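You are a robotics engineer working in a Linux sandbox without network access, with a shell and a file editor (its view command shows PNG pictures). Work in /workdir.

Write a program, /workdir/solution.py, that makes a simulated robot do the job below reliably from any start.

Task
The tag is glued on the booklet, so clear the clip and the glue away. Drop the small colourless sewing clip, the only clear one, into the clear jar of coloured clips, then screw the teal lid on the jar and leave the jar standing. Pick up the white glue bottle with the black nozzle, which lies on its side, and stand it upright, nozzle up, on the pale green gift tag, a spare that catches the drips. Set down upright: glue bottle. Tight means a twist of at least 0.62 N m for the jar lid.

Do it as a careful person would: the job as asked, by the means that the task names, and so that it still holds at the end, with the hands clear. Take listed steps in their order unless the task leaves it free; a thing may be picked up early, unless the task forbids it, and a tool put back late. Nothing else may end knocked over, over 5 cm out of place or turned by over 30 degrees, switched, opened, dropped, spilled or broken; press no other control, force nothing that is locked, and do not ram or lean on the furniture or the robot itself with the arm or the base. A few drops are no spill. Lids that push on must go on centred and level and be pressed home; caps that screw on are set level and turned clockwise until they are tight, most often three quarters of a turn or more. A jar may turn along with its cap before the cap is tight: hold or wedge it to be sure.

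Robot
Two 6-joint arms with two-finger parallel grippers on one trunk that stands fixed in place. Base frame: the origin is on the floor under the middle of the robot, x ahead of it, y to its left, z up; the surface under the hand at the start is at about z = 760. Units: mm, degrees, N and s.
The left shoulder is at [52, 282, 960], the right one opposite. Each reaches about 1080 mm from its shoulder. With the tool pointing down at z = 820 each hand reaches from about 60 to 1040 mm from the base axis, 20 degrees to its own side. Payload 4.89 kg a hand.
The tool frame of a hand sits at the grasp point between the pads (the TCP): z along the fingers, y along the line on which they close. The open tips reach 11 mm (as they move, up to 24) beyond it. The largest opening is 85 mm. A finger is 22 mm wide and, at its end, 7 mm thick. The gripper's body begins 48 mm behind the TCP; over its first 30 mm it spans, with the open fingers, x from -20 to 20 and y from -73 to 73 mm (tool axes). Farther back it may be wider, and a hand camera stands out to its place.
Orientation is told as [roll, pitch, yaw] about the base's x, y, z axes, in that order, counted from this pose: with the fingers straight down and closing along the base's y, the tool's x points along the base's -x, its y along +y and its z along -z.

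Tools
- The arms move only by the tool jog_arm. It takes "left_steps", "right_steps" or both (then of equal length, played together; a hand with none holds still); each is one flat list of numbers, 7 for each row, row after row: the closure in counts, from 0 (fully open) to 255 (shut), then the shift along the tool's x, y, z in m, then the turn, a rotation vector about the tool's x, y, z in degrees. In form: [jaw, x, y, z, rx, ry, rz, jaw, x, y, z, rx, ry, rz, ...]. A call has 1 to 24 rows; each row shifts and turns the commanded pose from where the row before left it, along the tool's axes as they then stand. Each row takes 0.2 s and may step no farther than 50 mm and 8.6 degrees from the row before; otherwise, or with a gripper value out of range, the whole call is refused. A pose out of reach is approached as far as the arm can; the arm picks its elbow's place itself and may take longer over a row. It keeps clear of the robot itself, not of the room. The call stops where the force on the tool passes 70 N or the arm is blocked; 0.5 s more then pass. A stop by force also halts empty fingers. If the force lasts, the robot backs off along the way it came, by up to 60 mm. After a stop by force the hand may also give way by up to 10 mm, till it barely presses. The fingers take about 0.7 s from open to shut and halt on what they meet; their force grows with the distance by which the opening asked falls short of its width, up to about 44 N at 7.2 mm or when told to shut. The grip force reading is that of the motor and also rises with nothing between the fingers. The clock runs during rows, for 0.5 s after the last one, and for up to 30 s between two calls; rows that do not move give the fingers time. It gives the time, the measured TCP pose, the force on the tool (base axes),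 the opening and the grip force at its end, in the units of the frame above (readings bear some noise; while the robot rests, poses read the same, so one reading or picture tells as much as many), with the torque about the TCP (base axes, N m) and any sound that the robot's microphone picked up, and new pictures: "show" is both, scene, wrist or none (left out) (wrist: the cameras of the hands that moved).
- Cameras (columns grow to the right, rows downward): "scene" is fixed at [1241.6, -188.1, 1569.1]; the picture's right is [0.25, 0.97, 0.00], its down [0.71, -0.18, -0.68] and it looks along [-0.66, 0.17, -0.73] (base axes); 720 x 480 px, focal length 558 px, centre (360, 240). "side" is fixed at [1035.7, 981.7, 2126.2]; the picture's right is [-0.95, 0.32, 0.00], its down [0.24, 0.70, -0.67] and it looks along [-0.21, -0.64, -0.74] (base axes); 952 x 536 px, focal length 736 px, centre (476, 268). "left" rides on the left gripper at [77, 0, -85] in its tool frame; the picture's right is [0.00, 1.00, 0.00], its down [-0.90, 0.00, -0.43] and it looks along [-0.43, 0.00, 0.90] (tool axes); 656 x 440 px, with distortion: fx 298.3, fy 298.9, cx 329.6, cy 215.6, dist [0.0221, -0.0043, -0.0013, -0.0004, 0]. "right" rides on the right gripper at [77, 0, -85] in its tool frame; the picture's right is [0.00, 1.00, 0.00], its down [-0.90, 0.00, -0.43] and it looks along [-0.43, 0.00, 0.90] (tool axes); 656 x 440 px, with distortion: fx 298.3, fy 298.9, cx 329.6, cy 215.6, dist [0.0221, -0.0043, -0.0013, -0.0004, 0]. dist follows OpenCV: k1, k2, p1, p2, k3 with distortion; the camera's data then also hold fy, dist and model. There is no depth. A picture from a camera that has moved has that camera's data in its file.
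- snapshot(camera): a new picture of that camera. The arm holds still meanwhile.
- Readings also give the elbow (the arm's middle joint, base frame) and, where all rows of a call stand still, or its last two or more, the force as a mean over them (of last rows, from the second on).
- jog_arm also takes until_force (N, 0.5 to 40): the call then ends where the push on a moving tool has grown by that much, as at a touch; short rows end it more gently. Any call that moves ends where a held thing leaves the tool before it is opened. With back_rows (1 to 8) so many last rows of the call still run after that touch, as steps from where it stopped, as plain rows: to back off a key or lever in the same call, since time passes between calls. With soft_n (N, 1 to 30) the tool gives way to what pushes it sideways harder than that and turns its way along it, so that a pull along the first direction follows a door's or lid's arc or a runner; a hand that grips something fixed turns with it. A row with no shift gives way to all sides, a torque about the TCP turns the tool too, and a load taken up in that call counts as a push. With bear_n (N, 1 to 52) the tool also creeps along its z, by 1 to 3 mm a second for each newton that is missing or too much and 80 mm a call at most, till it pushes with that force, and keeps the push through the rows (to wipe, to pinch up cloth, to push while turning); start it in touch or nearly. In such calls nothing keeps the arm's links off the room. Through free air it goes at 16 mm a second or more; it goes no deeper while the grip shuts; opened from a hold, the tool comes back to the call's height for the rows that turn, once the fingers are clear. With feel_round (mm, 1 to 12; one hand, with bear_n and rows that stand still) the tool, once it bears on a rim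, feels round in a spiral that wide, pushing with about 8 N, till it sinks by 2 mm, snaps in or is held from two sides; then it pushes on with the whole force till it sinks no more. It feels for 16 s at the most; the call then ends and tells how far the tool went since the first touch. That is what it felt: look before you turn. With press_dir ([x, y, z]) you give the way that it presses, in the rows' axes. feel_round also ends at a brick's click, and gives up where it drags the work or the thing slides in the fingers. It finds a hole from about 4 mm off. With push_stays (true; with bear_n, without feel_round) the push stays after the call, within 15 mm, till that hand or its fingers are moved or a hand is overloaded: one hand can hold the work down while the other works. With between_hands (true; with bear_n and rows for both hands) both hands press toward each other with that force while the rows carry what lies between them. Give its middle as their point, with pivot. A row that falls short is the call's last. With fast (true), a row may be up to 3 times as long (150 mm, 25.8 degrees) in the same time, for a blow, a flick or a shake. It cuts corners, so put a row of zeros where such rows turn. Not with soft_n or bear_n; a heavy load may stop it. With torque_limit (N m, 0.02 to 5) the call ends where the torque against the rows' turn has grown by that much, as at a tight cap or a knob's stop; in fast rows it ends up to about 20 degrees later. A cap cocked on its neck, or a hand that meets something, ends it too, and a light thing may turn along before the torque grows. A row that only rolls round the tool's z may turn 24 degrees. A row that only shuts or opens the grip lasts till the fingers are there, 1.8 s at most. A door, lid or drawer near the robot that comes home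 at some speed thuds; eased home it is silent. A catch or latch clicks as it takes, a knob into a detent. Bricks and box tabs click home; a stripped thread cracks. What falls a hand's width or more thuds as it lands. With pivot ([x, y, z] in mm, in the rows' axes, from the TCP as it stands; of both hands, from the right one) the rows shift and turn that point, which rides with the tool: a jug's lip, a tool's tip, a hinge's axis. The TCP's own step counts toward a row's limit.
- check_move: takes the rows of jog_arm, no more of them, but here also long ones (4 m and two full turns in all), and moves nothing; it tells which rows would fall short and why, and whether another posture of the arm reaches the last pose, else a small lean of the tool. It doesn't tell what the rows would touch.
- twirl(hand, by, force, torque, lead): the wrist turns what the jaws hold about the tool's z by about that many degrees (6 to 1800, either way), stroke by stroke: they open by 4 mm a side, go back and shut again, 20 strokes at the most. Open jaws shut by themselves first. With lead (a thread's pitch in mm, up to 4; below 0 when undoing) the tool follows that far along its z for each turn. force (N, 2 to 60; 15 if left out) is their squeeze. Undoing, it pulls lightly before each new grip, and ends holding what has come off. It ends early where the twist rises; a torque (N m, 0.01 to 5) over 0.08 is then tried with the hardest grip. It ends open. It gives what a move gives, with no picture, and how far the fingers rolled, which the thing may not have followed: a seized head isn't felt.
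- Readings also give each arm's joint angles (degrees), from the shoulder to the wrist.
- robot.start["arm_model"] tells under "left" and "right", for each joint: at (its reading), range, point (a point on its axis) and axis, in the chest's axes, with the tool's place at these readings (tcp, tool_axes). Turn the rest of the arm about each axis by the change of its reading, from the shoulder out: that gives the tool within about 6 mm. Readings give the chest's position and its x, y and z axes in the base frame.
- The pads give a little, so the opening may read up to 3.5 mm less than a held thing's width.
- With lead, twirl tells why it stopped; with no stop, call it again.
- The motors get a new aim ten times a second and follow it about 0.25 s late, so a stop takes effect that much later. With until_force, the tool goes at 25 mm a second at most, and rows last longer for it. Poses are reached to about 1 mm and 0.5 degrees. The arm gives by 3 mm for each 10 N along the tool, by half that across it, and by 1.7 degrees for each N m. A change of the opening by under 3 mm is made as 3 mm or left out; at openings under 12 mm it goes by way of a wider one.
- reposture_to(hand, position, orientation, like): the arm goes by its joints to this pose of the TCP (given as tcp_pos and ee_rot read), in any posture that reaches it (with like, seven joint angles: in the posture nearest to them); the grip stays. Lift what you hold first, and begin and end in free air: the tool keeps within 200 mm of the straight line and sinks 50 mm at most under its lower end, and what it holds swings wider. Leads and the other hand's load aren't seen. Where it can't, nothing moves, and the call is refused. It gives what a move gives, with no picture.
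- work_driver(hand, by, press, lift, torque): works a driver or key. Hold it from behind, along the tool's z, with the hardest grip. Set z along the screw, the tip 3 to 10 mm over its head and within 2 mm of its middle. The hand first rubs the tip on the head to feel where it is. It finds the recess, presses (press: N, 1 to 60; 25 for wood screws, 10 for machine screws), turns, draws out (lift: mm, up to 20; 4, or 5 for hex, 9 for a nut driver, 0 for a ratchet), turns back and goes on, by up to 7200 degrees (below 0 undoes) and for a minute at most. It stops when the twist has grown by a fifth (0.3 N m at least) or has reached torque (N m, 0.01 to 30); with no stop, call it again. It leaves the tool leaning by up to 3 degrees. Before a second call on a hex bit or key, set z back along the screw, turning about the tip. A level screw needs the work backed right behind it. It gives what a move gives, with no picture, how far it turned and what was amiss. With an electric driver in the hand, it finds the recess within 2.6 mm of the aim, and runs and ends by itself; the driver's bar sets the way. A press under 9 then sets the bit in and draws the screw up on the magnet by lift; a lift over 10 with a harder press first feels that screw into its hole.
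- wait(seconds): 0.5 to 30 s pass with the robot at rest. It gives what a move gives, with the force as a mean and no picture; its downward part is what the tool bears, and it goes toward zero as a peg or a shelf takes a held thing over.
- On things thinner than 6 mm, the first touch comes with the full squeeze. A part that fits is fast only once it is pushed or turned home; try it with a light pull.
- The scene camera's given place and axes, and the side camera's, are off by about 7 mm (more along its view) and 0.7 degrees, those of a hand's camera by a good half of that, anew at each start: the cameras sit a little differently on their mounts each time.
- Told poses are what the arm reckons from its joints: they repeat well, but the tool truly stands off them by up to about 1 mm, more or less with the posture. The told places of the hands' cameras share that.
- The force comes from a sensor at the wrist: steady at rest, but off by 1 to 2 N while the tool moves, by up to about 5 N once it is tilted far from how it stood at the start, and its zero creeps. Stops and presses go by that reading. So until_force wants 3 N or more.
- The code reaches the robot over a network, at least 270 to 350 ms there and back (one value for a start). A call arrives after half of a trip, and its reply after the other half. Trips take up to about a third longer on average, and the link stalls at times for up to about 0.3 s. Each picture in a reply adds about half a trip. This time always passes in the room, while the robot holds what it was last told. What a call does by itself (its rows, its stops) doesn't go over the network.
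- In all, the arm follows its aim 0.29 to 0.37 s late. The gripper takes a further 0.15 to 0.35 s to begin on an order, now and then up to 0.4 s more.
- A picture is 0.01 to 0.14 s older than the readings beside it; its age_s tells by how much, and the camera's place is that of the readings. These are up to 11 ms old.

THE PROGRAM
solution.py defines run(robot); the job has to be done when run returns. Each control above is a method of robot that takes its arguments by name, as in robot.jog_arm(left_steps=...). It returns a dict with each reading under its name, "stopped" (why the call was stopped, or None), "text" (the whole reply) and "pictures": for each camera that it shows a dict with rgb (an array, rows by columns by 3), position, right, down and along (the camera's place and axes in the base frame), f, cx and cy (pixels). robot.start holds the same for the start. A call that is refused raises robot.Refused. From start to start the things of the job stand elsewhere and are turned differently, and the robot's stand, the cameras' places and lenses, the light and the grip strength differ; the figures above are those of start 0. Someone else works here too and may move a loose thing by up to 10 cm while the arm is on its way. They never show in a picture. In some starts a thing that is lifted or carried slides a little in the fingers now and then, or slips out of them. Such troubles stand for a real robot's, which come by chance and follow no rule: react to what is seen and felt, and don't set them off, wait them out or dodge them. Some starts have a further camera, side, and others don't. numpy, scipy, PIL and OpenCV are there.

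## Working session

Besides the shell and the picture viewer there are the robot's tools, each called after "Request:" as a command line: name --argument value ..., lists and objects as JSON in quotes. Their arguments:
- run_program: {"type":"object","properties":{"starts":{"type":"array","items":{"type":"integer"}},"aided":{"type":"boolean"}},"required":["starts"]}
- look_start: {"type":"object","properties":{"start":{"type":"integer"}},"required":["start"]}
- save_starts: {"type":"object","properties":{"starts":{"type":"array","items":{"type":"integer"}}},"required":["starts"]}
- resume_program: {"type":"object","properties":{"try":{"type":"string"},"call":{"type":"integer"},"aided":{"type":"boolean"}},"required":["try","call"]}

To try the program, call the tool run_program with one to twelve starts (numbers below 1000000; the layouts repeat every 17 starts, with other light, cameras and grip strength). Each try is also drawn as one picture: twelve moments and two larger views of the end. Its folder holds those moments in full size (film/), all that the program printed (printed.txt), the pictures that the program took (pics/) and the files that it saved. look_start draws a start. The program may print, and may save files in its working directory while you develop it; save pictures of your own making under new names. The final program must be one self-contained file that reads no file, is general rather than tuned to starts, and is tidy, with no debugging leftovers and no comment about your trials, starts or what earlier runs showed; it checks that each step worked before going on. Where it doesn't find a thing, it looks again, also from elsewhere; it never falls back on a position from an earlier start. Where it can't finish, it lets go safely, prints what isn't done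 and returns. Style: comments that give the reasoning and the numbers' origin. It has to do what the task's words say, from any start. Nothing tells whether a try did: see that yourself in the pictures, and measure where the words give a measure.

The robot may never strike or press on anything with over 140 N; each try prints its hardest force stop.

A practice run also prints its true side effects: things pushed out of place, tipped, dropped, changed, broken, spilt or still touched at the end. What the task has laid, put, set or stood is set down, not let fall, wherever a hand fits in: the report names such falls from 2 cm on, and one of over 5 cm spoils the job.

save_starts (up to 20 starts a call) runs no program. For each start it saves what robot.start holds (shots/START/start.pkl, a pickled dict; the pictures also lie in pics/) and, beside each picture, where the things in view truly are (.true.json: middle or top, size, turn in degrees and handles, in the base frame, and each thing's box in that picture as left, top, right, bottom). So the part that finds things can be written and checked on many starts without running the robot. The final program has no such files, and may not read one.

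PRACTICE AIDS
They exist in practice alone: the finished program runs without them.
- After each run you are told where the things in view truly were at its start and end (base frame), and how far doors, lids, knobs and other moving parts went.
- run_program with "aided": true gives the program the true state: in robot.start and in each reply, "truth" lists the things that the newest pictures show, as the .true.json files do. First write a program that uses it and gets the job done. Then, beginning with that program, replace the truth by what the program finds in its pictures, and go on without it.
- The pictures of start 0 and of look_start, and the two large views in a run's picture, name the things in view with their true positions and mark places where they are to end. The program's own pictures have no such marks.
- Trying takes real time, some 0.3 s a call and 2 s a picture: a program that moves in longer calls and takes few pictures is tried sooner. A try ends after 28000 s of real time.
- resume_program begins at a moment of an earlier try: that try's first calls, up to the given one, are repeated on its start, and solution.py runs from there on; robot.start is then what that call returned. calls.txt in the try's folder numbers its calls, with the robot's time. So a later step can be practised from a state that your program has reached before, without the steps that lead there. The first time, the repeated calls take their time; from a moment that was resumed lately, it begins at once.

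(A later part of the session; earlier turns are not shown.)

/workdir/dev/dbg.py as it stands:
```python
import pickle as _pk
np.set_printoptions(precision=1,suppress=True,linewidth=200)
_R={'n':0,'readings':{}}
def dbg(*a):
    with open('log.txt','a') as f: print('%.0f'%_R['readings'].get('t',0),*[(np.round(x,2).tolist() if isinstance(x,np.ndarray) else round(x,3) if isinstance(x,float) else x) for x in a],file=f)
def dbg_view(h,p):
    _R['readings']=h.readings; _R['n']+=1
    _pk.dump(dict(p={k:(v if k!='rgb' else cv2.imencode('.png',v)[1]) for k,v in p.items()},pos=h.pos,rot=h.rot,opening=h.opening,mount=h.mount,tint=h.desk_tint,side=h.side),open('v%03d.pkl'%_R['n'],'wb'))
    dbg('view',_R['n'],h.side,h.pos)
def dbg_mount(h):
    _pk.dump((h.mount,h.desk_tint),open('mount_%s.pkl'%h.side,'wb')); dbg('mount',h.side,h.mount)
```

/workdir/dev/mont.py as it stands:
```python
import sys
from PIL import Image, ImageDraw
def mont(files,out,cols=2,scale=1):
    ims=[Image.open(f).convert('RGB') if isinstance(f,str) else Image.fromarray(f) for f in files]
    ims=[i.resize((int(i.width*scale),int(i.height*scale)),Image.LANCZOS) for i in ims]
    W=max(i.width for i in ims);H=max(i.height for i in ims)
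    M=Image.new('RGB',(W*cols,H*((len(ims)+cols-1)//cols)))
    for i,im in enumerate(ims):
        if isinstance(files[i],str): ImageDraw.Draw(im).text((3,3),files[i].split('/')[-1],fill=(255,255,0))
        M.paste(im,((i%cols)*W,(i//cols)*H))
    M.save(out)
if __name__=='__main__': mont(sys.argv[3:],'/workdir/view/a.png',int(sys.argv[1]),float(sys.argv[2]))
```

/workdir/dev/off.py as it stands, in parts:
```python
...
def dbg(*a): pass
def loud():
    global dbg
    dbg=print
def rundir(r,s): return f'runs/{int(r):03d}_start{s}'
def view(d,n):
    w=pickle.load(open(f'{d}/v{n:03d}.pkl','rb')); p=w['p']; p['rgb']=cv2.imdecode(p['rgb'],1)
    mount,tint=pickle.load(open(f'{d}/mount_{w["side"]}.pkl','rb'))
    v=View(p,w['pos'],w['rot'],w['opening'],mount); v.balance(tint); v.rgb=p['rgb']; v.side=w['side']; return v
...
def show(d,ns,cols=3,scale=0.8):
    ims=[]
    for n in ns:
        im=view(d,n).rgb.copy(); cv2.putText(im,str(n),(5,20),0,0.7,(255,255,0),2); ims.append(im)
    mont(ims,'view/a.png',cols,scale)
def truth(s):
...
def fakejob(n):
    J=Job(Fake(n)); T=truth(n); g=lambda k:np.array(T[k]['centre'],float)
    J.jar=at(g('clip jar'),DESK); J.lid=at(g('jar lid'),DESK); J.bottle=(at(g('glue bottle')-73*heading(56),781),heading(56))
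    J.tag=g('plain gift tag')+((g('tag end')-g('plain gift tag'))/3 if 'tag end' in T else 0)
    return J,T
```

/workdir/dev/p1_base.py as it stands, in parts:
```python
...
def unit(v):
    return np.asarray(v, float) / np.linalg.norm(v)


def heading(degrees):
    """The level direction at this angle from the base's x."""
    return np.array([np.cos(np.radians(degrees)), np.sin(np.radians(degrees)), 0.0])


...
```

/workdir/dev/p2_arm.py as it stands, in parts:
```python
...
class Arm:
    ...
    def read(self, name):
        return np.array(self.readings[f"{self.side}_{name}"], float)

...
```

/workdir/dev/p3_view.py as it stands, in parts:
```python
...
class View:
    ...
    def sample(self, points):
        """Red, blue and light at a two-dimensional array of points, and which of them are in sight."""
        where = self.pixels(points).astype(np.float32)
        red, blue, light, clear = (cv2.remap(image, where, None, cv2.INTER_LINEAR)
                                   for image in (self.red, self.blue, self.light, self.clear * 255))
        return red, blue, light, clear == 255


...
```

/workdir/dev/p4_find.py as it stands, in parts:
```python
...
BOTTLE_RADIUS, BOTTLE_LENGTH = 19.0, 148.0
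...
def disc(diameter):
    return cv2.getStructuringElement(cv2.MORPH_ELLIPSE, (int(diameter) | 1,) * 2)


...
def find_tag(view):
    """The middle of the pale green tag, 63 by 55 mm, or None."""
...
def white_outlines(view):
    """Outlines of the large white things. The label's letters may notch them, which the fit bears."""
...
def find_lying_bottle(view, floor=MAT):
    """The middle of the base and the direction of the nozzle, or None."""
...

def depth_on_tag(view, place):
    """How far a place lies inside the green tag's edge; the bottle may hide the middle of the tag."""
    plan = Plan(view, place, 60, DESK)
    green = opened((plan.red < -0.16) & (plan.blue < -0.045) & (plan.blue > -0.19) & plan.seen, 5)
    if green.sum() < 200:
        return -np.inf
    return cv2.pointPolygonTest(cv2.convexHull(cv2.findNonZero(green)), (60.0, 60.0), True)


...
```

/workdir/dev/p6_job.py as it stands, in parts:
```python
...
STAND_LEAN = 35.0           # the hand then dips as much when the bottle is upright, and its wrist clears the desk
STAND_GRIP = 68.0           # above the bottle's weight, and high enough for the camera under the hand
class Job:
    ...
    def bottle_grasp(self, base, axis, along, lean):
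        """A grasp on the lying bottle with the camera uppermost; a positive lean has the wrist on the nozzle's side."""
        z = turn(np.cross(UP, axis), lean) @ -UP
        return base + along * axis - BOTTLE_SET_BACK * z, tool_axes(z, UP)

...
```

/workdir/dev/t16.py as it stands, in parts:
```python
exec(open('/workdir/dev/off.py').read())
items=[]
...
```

Request:
run_program --starts '[0]'

```text
start 0: the program ran to its end; ended at 678 s after 349 calls; force stops 0; side effects: none; picture: runs/014_start0/film.png
truly, at the start (base frame, mm): sewing clip middle [915.0, 132.0, 765.0], turned -6.0 degrees; clip jar middle [750.0, 30.0, 793.0], turned -90.0 degrees; glue bottle middle [951.0, 14.0, 782.0], turned 146.0 degrees; plain gift tag middle [684.0, -191.0, 760.0], turned -86.0 degrees; tag end middle [657.0, -192.0, 760.0], turned to 0.0 degrees (shut 0.0, open 80.0); jar lid middle [750.0, 160.0, 766.0], turned -90.0 degrees
truly, at the end (base frame, mm): sewing clip middle [736.0, 34.0, 790.0], turned 162.0 degrees; clip jar middle [750.0, 30.0, 793.0], turned -89.0 degrees; glue bottle middle [766.0, -120.0, 779.0], turned 173.0 degrees; plain gift tag middle [684.0, -191.0, 760.0], turned -86.0 degrees; tag end middle [657.0, -192.0, 760.0], turned to 0.0 degrees (shut 0.0, open 80.0)
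truly, parts that move: tag end turns from 0 (shut) to 80 (open) degrees: 0 at the start, 0 to 0 on the way, 0 at the end; clip jaw turns from 0 (shut) to 32 (open) degrees: -0 at the start, -0 to -0 on the way, -0 at the end; clip jaw turns from 0 (shut) to 32 (open) degrees: -0 at the start, -0 to -0 on the way, -0 at the end; clip jaw turns from 0 (shut) to 32 (open) degrees: -0 at the start, -0 to -0 on the way, -0 at the end; clip jaw turns from 0 (shut) to 32 (open) degrees: -0 at the start, -0 to -0 on the way, -0 at the end; clip jaw turns from 0 (shut) to 32 (open) degrees: -0 at the start, -0 to -0 on the way, -0 at the end; clip jaw turns from 0 (shut) to 32 (open) degrees: -0 at the start, -0 to -0 on the way, -0 at the end; clip jaw turns from 0 (shut) to 32 (open) degrees: -0 at the start, -0 to -0 on the way, -0 at the end
Could not drop the clear clip into the jar: the fingers shut to 0 mm, which is not the clip.
Could not stand the glue bottle on the green tag: the bottle does not show between the fingers.
Could not stand the glue bottle on the green tag: the bottle does not show between the fingers.
Could not stand the glue bottle on the green tag: the bottle does not show between the fingers.
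Could not stand the glue bottle on the green tag: the bottle does not show between the fingers.
Could not stand the glue bottle on the green tag: the bottle does not show between the fingers.
Could not stand the glue bottle on the green tag: the bottle does not show between the fingers.
Not done: stand the glue bottle on the green tag.
```

```bash
cd /workdir && grep -v "saw " runs/014_start0/log.txt | sed -n '11,100p' | cut -c1-150 | awk '/turn [0-9]/{printf "%s:%s ",$3,$4; next}{print}'
```

```text
60 clip [914.51, 132.17, 766.0] 176.82 left [914.51, 132.17, 786.24] [-0.0, 0.0, 24.59]
75 view 9 left [914.5, 132.7, 841.5]
75   close [(0.89099747013468, array([914.3, 132. , 766. ]), 174.8055710922652)]
86 grasp clip 0.0 [914.3, 132.0, 787.2]
94 clip [914.32, 132.05, 761.65] 176.82 left [914.32, 132.05, 786.24] [-0.0, 0.0, 24.59]
103 view 10 left [914.4, 132.3, 841.3]
103   close [(1.1575230826952023, array([910.4, 194.3, 766. ]), 124.50851349339405)]
103 clip [910.36, 194.25, 766.0] 124.509 left [910.36, 194.25, 786.24] [-0.0, 0.0, 24.59]
112 view 11 left [910.5, 194.3, 841.8]
112   close [(0.8012011296081594, array([909.4, 193.5, 766. ]), 124.9920035580896), (2.195288036499347, array([983. , 108.6, 766. ]), 6.34019174590991
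123 grasp clip 9.9 [909.3, 193.9, 787.3]
130 view 12 left [749.6, 30.0, 880.5]
130 over jar [750.16, 30.26, 760.0] [750.0, 29.4, 760.0]
136 view 13 left [749.7, 30.8, 854.0]
136 at mouth [0.2, -0.2, 0.0] 0.074 [-0.46, 0.54, 0.41]
145 view 14 left [769.7, 31.2, 931.4]
148 view 15 left [753.0, 31.3, 1010.1]
154 view 16 left [749.7, 41.6, 970.9]
154 plan right 110.0 -28.0
170 view 17 right [771.6, -29.6, 869.0]
170 rings 0.12
170 jar_in [750.61, 29.32, 760.0] [749.61, 29.72, 760.0]
177 view 18 right [771.6, -29.9, 788.7]
177 rings 0.075
177 jar_in [750.21, 30.52, 760.0] [750.61, 29.32, 760.0]
182 grasp jar 56.7 [753.0, 23.0, 789.7]
188 view 19 left [766.0, -7.7, 878.0]
188 rings 0.106
188 jar_in [750.01, 30.32, 760.0] [750.21, 30.52, 760.0]
197 view 20 left [749.7, 160.7, 823.5]
197 over lid [750.13, 160.03, 760.0] [749.77, 160.71, 760.0]
205 grasp lid 51.9 [750.5, 159.6, 783.9]
211 view 21 left [749.4, 30.0, 871.8]
211 near [0.82, 0.14, -1.37, -1.21] 1.0
211 lid in hand [-0.78, 0.51, 25.37] [0.02, -0.0, -1.0]
215 lid touch [0.2, -0.03, -1.08] [0.0, 0.2, 0.1]
220 felt round [1.1, -0.23, -8.78] stopped in row 2 (left hand): it sank and bears again, or is held from two sides; the commanded pose is now the mea
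228 view 22 left [749.1, 30.4, 863.3]
228 near [0.37, -0.3, -0.38, -1.32] 1.0
228 seated (array([750.5,  30. , 818.6]), array([-0.,  0.,  1.])) [750.01, 30.32, 819.0] [750.01, 30.32, 760.0]
234 grasp lid 51.9 [750.7, 30.2, 842.8]
14:0.05 28:0.05 42:0.04 56:0.01 70:0.04 84:0.06 250 grasp lid 51.9 [750.0, 30.4, 842.3]
98:0.05 112:0.04 126:0.06 140:0.06 154:0.04 168:0.06 264 grasp lid 51.3 [749.2, 30.8, 841.2]
182:0.06 196:0.05 210:0.06 224:0.04 238:0.05 252:0.47 279 grasp lid 50.7 [750.3, 30.3, 840.7]
266:0.96 292 view 23 right [771.4, -28.3, 789.5]
292 jar_in [750.86, 28.93, 816.19] [750.01, 30.32, 760.0]
301 view 24 right [682.6, -192.7, 1009.8]
306 view 25 right [891.4, -25.2, 1024.6]
311 view 26 right [671.4, -150.2, 1087.4]
322 view 27 right [915.8, -41.2, 847.9]
322 near [-2.37, 0.01, -1.15, 4.43] 0.733
322 over bottle (array([908.4, -48.8, 775.6]), array([0.6, 0.8, 0.1])) (array([910.6, -48.9, 781. ]), array([0.6, 0.8, 0. ]))
330 grasp bottle 36.0 [937.3, -9.1, 790.6]
340 set_down True [0.09, -0.28, 2.27] [1.3, -0.2, -0.2] [-0.03, 0.17, 0.13]
352 view 28 right [682.7, -192.9, 1009.8]
356 view 29 right [775.1, -130.9, 1031.4]
367 view 30 right [773.7, -76.4, 849.0]
367 near [-0.83, -2.03, -4.41, -4.36] 0.745
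367 over bottle (array([ 762.3, -193. ,  772.4]), array([0.1, 1. , 0.1])) (array([ 763.1, -191.1,  781. ]), array([0.1, 1. , 0. ]))
375 grasp bottle 36.3 [770.0, -117.2, 790.8]
384 view 31 right [673.7, -201.2, 859.6]
384 near [-2.99, 49.54, -22.84, -3.11] 0.446
405 view 32 right [681.8, -193.3, 1010.7]
409 view 33 right [775.0, -136.1, 1030.4]
421 view 34 right [773.5, -81.5, 847.7]
421 near [-0.67, -2.32, -5.62, -4.6] 0.777
421 over bottle (array([ 760.6, -197.6,  771. ]), array([0.1, 1. , 0.1])) (array([ 761.2, -195.4,  781. ]), array([0.1, 1. , 0. ]))
430 grasp bottle 36.3 [769.2, -120.6, 790.0]
438 view 35 right [674.6, -202.7, 859.3]
438 near [-6.35, 131.61, -79.32, -4.28] 0.519
461 view 36 right [682.1, -192.1, 1008.4]
```

```bash
cd /workdir && cat > dev/t17.py <<'E'
exec(open('/workdir/dev/off.py').read())
d=rundir(sys.argv[1],sys.argv[2]); ims=[]
for n in map(int,sys.argv[3:]):
    v=view(d,n); im=v.rgb.copy()
    im[cv2.morphologyEx(v.clear,cv2.MORPH_GRADIENT,disc(3))>0]=(0,120,255)
    cv2.polylines(im,white_outlines(v),True,(255,0,0),1); cv2.putText(im,str(n),(5,20),0,0.7,(255,255,0),2)
    ims.append(im)
mont(ims,'view/a.png',min(3,len(ims)) if len(ims)!=4 else 2,1)
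E
python3 dev/t17.py 14 0 25 27 30 31
```

```text
(no output)
```

View /workdir/view/a.png

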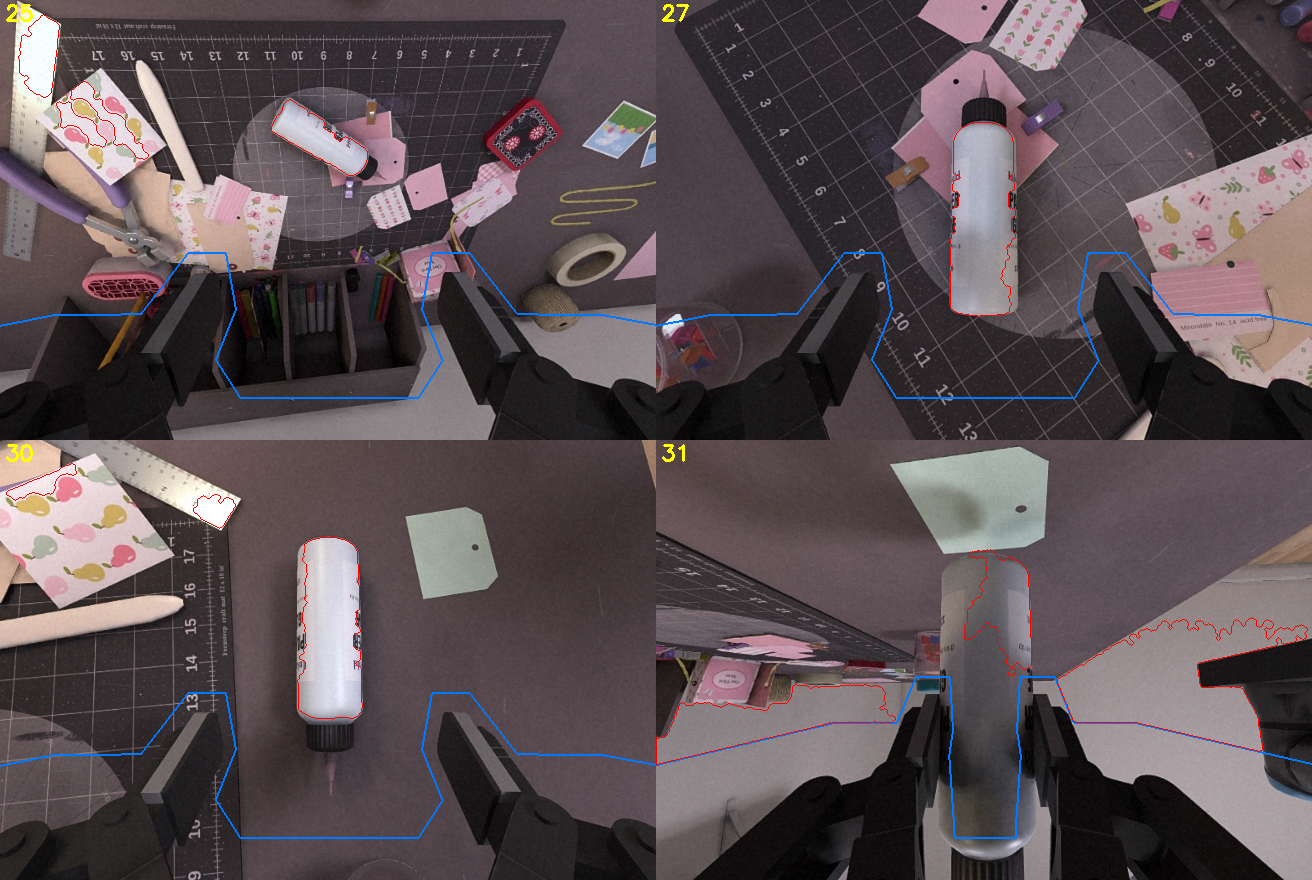

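```bash
cd /workdir && python3 - <<'E'
s=open('dev/p4_find.py').read()
s=s.replace('''def depth_on_tag(''','''def find_upright_bottle(view, base, axis):
    """Base and axis of an upright bottle close in front of the hand, or None.

    It is in the hand's shadow there and no lighter than the desk, so its two straight sides are sought as edges.
    How far apart they show tells how near it is at each height, and so how it leans.
    """
    across = view.hand_rot[:, 1]
    ahead = np.cross(axis, across)
    heights = np.arange(6.0, 96.0, 2.0)
    best = np.zeros(3)
    for spans, steps in (((4, 12, 14), (0.5, 1.0, 1.0)), ((0.5, 1, 1), (0.25, 0.25, 0.25))):
        trials = best + np.array(list(itertools.product(*(np.arange(-a, a + b / 2, b) for a, b in zip(spans, steps)))))
        aside, nearer, lean = trials.T[..., None, None]
        middles = base + heights[:, None] * axis + aside * across + (nearer + np.radians(lean) * (heights[:, None] - 40)) * ahead
        sight = middles - view.pos
        sight -= (sight @ axis)[..., None] * axis
        distance = np.linalg.norm(sight, axis=-1, keepdims=True)
        to_side = np.cross(axis, sight) / np.sqrt(distance ** 2 - BOTTLE_RADIUS ** 2)
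        strengths = []
        for side in (-1, 1):
            inner, outer = (view.sample(middles + side * (BOTTLE_RADIUS + by) * to_side) for by in (-0.7, 0.7))
            step = np.abs(inner[2] - outer[2]) + 2 * np.abs(inner[0] - outer[0])
            seen = outer[3] & outer[3][len(trials) // 2]
            strengths.append(np.sum(np.minimum(step, 0.3) * seen, 1) / np.maximum(seen.sum(1), 12))
        best = trials[np.argmax(strengths[0] + strengths[1])]
    dbg("upright", best, strengths[0].max(), strengths[1].max())
    if min(strengths[0].max(), strengths[1].max()) < 0.1:
        return None
    aside, nearer, lean = best
    return base + aside * across + (nearer - 40 * np.radians(lean)) * ahead, unit(axis + np.radians(lean) * ahead)


def depth_on_tag(''')
open('dev/p4_find.py','w').write(s)
E
cat > dev/t18.py <<'E'
exec(open('/workdir/dev/off.py').read())
loud(); d=rundir(14,0)
J,T=fakejob(0); g=J.bottle_grasp(np.zeros(3),heading(0),STAND_GRIP,STAND_LEAN); b=g[1].T@-g[0]; a=g[1].T@heading(0)
for n in (31,35,39,43,47,51):
    v=view(d,n); t=time.time(); r=find_upright_bottle(v,v.hand_pos+v.hand_rot@b,v.hand_rot@a); print(r,find_tag(v),'%.2f'%(time.time()-t))
r=find_upright_bottle(v,v.hand_pos+v.hand_rot@b+40*v.hand_rot[:,1],v.hand_rot@a)
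for n in (25,27,29,30,33,34): print(n,find_lying_bottle(view(d,n)))
E
python3 dev/t18.py
```

```text
upright [ 0. -1.  2.] 0.300000017339533 0.300000017339533
(array([ 674.79, -189.15,  784.7 ]), array([-0.  , -0.03,  1.  ])) [ 675.77 -191.48  760.  ] 0.31
upright [ 0.   -4.25  1.  ] 0.30000000908261254 0.30000000908261254
(array([ 676.18, -187.88,  784.44]), array([-0.  , -0.02,  1.  ])) None 0.21
upright [ 0.25 -0.5  -1.  ] 0.300000017339533 0.300000017339533
(array([ 676.46, -193.77,  784.78]), array([0.  , 0.02, 1.  ])) None 0.19
upright [ 0.  -0.5  2. ] 0.300000017339533 0.300000017339533
(array([ 675.44, -190.49,  785.12]), array([-0.01, -0.03,  1.  ])) [ 675.5 -189.   760. ] 0.21
upright [ 0.   -9.25  5.25] 0.29729134695870535 0.30000000908261254
(array([ 677.71, -179.61,  784.16]), array([-0.01, -0.09,  1.  ])) [ 675.56 -191.45  760.  ] 0.21
upright [ 0. -1.  2.] 0.300000017339533 0.300000017339533
(array([ 675.91, -189.82,  785.74]), array([-0.  , -0.04,  1.  ])) None 0.22
upright [-2.5   3.75  3.25] 0.30000000908261254 0.05058536221904139
25 (array([910.62, -48.9 , 781.  ]), array([0.57, 0.82, 0.  ]))
27 (array([970.26,  40.12, 781.  ]), array([-0.58, -0.82,  0.  ]))
29 (array([ 763.1, -191.1,  781. ]), array([0.09, 1.  , 0.  ]))
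30 None
33 (array([ 761.24, -195.41,  781.  ]), array([0.11, 0.99, 0.  ]))
34 None
```

```bash
cd /workdir && cat dev/build.sh && wc -l dev/p*.py && cat dev/p1_base.py dev/p2_arm.py
```

```text
#!/bin/bash
# build.sh [final] [extra.py] : joins the parts; without "final" the log calls stay in
cd /workdir
if [ "$1" = final ]; then cat dev/p[1-9]_*.py | grep -vE '^\s*dbg(_view|_mount)?\(' > solution.py
else cat dev/p1_*.py dev/dbg.py dev/p[2-9]_*.py $1 > solution.py; fi
python3 -m py_compile solution.py && wc -l solution.py
   61 dev/p1_base.py
  180 dev/p2_arm.py
  144 dev/p3_view.py
  305 dev/p4_find.py
  127 dev/p5_hand.py
  569 dev/p6_job.py
 1386 total
import itertools

import cv2
import numpy as np
from scipy import ndimage
from scipy.optimize import least_squares, minimize
from scipy.spatial.transform import Rotation

# Lengths are in mm, angles in degrees, forces in N, twists in N m; places are in the base frame.
DESK = 760.0                    # the desk top, as the task gives it
MAT = DESK + 2.0                # the cutting mat is 2 mm thick
UP = np.array([0.0, 0.0, 1.0])


class Trouble(Exception):
    """A step did not work; the message says what was seen or felt."""


def unit(v):
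    return np.asarray(v, float) / np.linalg.norm(v)


def heading(degrees):
    """The level direction at this angle from the base's x."""
    return np.array([np.cos(np.radians(degrees)), np.sin(np.radians(degrees)), 0.0])


def azimuth(v):
    return float(np.degrees(np.arctan2(v[1], v[0])))


def at(place, z):
    """The point at height z over a place."""
    return np.array([place[0], place[1], z], float)


def apart(a, b):
    """Distance of two places as seen from above."""
    return float(np.hypot(a[0] - b[0], a[1] - b[1]))


def turn(axis, degrees):
    return cv2.Rodrigues(np.radians(degrees) * np.asarray(axis, float))[0]


def tool_axes(z, x):
    """Tool orientation with the fingers along z and the camera on the side of x."""
    z = unit(z)
    x = unit(x - z * np.dot(x, z))
    return np.column_stack([x, np.cross(z, x), z])


def pointing_down(yaw=0.0):
    return tool_axes(-UP, -heading(yaw))


def rotation_between(a, b):
    """Rotation vector in degrees, in the axes of a, that turns a into b."""
    return np.degrees(Rotation.from_matrix(a.T @ b).as_rotvec())


# ---------------------------------------------------------------------------------------------
# The arms

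# The fingers swing on links, so the tips reach farther past the TCP as they close. Measured by
# touching the desk: closure in counts, the opening it gives, and the tips' reach.
CLOSURES = [255, 230, 200, 150, 100, 50, 0]
OPENINGS = [0.0, 8.7, 18.3, 35.1, 52.5, 68.4, 85.2]
TIP_REACH = [24.1, 24.6, 24.5, 23.3, 20.7, 17.0, 11.0]
WIDE_OPEN = OPENINGS[-1]
ROW_SHIFT, ROW_TURN, ROWS_PER_CALL = 45.0, 8.0, 24      # just within what jog_arm allows


def tip_reach(opening):
    return float(np.interp(opening, OPENINGS, TIP_REACH))


class Arm:
    """One arm: its readings, its kinematic model and its moves."""

    def __init__(self, robot, readings, side):
        self.robot, self.readings, self.side = robot, readings, side
        self.outward = 1.0 if side == "left" else -1.0
        self.closure = 0
        model = robot.start["arm_model"][side]
        chest_axes = np.array(robot.start["chest axes"], float).T
        chest = np.array(robot.start["chest position"], float)
        self.used = [i for i, axis in enumerate(model["axis"]) if np.linalg.norm(axis) > 0.5]
        self.home = np.array(model["at"], float)[self.used]
        self.limits = np.array(model["range"], float)[self.used]
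        self.points = np.array(model["point"], float)[self.used] @ chest_axes.T + chest
        self.axes = [unit(chest_axes @ model["axis"][i]) for i in self.used]
        self.home_pos = chest_axes @ model["tcp"] + chest
        self.home_rot = Rotation.from_matrix(chest_axes @ np.array(model["tool_axes"]).T).as_matrix()

    def read(self, name):
        return np.array(self.readings[f"{self.side}_{name}"], float)

    @property
    def pos(self):
        return self.read("tcp_pos")

    @property
    def rot(self):
        return Rotation.from_euler("xyz", self.read("ee_rot"), degrees=True).as_matrix() @ pointing_down()

    @property
    def joints(self):
        return self.read("joint angles")[self.used]

    @property
    def opening(self):
        return float(self.read("opening"))

    def forward(self, joints):
        """Tool position and orientation, and each joint's point and axis, at these angles."""
        rot, shift, points, axes = np.eye(3), np.zeros(3), [], []
        for point, axis, angle in zip(self.points, self.axes, joints - self.home):
            points.append(rot @ point + shift)
            axes.append(rot @ axis)
            step = turn(axis, angle)
            shift = shift + rot @ (point - step @ point)
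            rot = rot @ step
        return rot @ self.home_pos + shift, rot @ self.home_rot, np.array(points), np.array(axes)

    def solve(self, pos, rot, seed=None):
        """Joint angles for a pose in the posture of the start, or None where it is out of easy reach.

        With a seed the hand's roll is followed on from there; without, it may go either way round.
        """
        joints = np.array(self.home if seed is None else seed, float)
        if seed is None:
            joints[5] += rotation_between(self.home_rot, tool_axes(-UP, rot[:, 0] - rot[:, 2] * rot[2, 0]))[2] \
                * np.sign(self.axes[5] @ self.home_rot[:, 2])
        for _ in range(40):
            p, r, points, axes = self.forward(joints)
            error = np.r_[pos - p, 300 * Rotation.from_matrix(rot @ r.T).as_rotvec()]    # 300 mm a radian
            if np.linalg.norm(error) < 0.2:
                break
            jacobian = np.vstack([np.cross(axes, p - points).T, 300 * axes.T])
            step = np.linalg.solve(jacobian.T @ jacobian + 25 * np.eye(6), jacobian.T @ error)
            joints += np.degrees(step) * min(1.0, 0.3 / np.abs(step).max())
            joints[:5] = np.clip(joints[:5], self.limits[:5, 0], self.limits[:5, 1])
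        else:
            return None
        if seed is None:
            joints[5] = (joints[5] + 180) % 360 - 180
        # Stay off the stops, the stretched elbow and the straight wrist, where small moves swing the arm.
        within = np.all(joints > self.limits[:, 0] + 4) and np.all(joints < self.limits[:, 1] - 4)
        easy = joints[2] > 16 and 14 < joints[4] < 166
        # The wrist's housings are 60 mm in radius and must pass over things 30 mm high.
        return joints if within and easy and points[3:5, 2].min() > DESK + 100 else None

    def reaches(self, *poses):
        """Joint angles at the first pose if the arm can go on from it through the others, else None."""
        first = joints = self.solve(*poses[0])
        for pose in poses[1:]:
            if joints is None:
                break
            joints = self.solve(*pose, seed=joints)
        return None if joints is None else first

    def jog(self, rows, **options):
        """Plays rows of [shift in mm, turn in degrees]; returns why it stopped early, or None."""
        for i in range(0, len(rows), ROWS_PER_CALL):
            flat = []
            for row in rows[i:i + ROWS_PER_CALL]:
                flat += [self.closure, *(float(v) / 1000 for v in row[:3]), *(float(v) for v in row[3:])]
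            self.readings.update(self.robot.jog_arm(**{f"{self.side}_steps": flat}, **options))
            if self.readings["stopped"]:
                return self.readings["stopped"]
        return None

    def rows_through(self, poses, step):
        """Rows from the present pose through these poses, straight from each to the next."""
        rows, pos, rot = [], self.pos, self.rot
        for next_pos, next_rot in poses:
            shift, spin = next_pos - pos, rotation_between(rot, next_rot)
            count = int(max(1, np.ceil(np.linalg.norm(shift) / step), np.ceil(np.linalg.norm(spin) / ROW_TURN)))
            for _ in range(count):
                rows.append([*(rot.T @ shift / count), *(spin / count)])
                rot = rot @ turn(spin / count, 1.0)
            pos = next_pos
        return rows

    def follow(self, poses, step):
        stopped = self.jog(self.rows_through(poses, step))
        if stopped:
            raise Trouble(f"the {self.side} arm was {stopped}")
        if np.linalg.norm(self.pos - poses[-1][0]) > 6:
            raise Trouble(f"the {self.side} arm fell short of {np.round(poses[-1][0])}")

    def move(self, pos, rot=None, step=25.0):
        """A straight move; step is its speed in mm a row."""
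        self.follow([(np.asarray(pos, float), self.rot if rot is None else rot)], step)

    def feel(self, pos, rot=None, force=4.0, step=3.0):
        """A slow straight move that ends at a touch; tells whether it touched."""
        pose = (np.asarray(pos, float), self.rot if rot is None else rot)
        return self.jog(self.rows_through([pose], step), until_force=force) is not None

    def swing(self, pos, rot, step=ROW_SHIFT):
        """A move through free air. The TCP goes straight; the tool turns as it would with the joints
        moving evenly, which takes it round the way that the joints' ranges allow."""
        goal = self.solve(pos, rot)
        if goal is None:
            raise Trouble(f"the {self.side} arm cannot reach {np.round(pos)}")
        start, start_pos = self.joints, self.pos
        count = int(max(1, np.ceil(np.abs(goal - start).max() / 7), np.ceil(np.linalg.norm(pos - start_pos) / step)))
        poses = [(start_pos + (pos - start_pos) * k / count, self.forward(start + (goal - start) * k / count)[1])
                 for k in range(1, count)]
        self.follow(poses + [(np.asarray(pos, float), rot)], ROW_SHIFT)

    def overhead(self, pos, rot, over):
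        """The point at height `over` above a pose; a little nearer the shoulder where the arm is too short for it."""
        inwards = heading(azimuth(self.points[0] - pos))
        points = (at(pos, over) + by * inwards for by in range(0, 100, 10))
        return next((point for point in points if self.solve(point, rot) is not None), at(pos, over))

    def rise(self, over, step=25.0):
        if self.pos[2] < over - 3:
            self.move(self.overhead(self.pos, self.rot, over), step=step)

    def travel(self, pos, rot, over, step=ROW_SHIFT):
        """Up to the height `over`, across, and down to the pose."""
        self.rise(over, step)
        if pos[2] < over:
            self.swing(self.overhead(pos, rot, over), rot, step)
            self.move(pos, rot, step=min(step, 25.0))
        else:
            self.swing(pos, rot, step)

    def set_opening(self, opening):
        self.closure = int(round(np.interp(opening, OPENINGS, CLOSURES)))
        self.jog([[0] * 6])

    def park(self, over):
        """To the arm's own side, above the desk's near edge and out of the other arm's way."""
        self.travel(np.array([500.0, 380.0 * self.outward, DESK + 280]), pointing_down(), over)
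```

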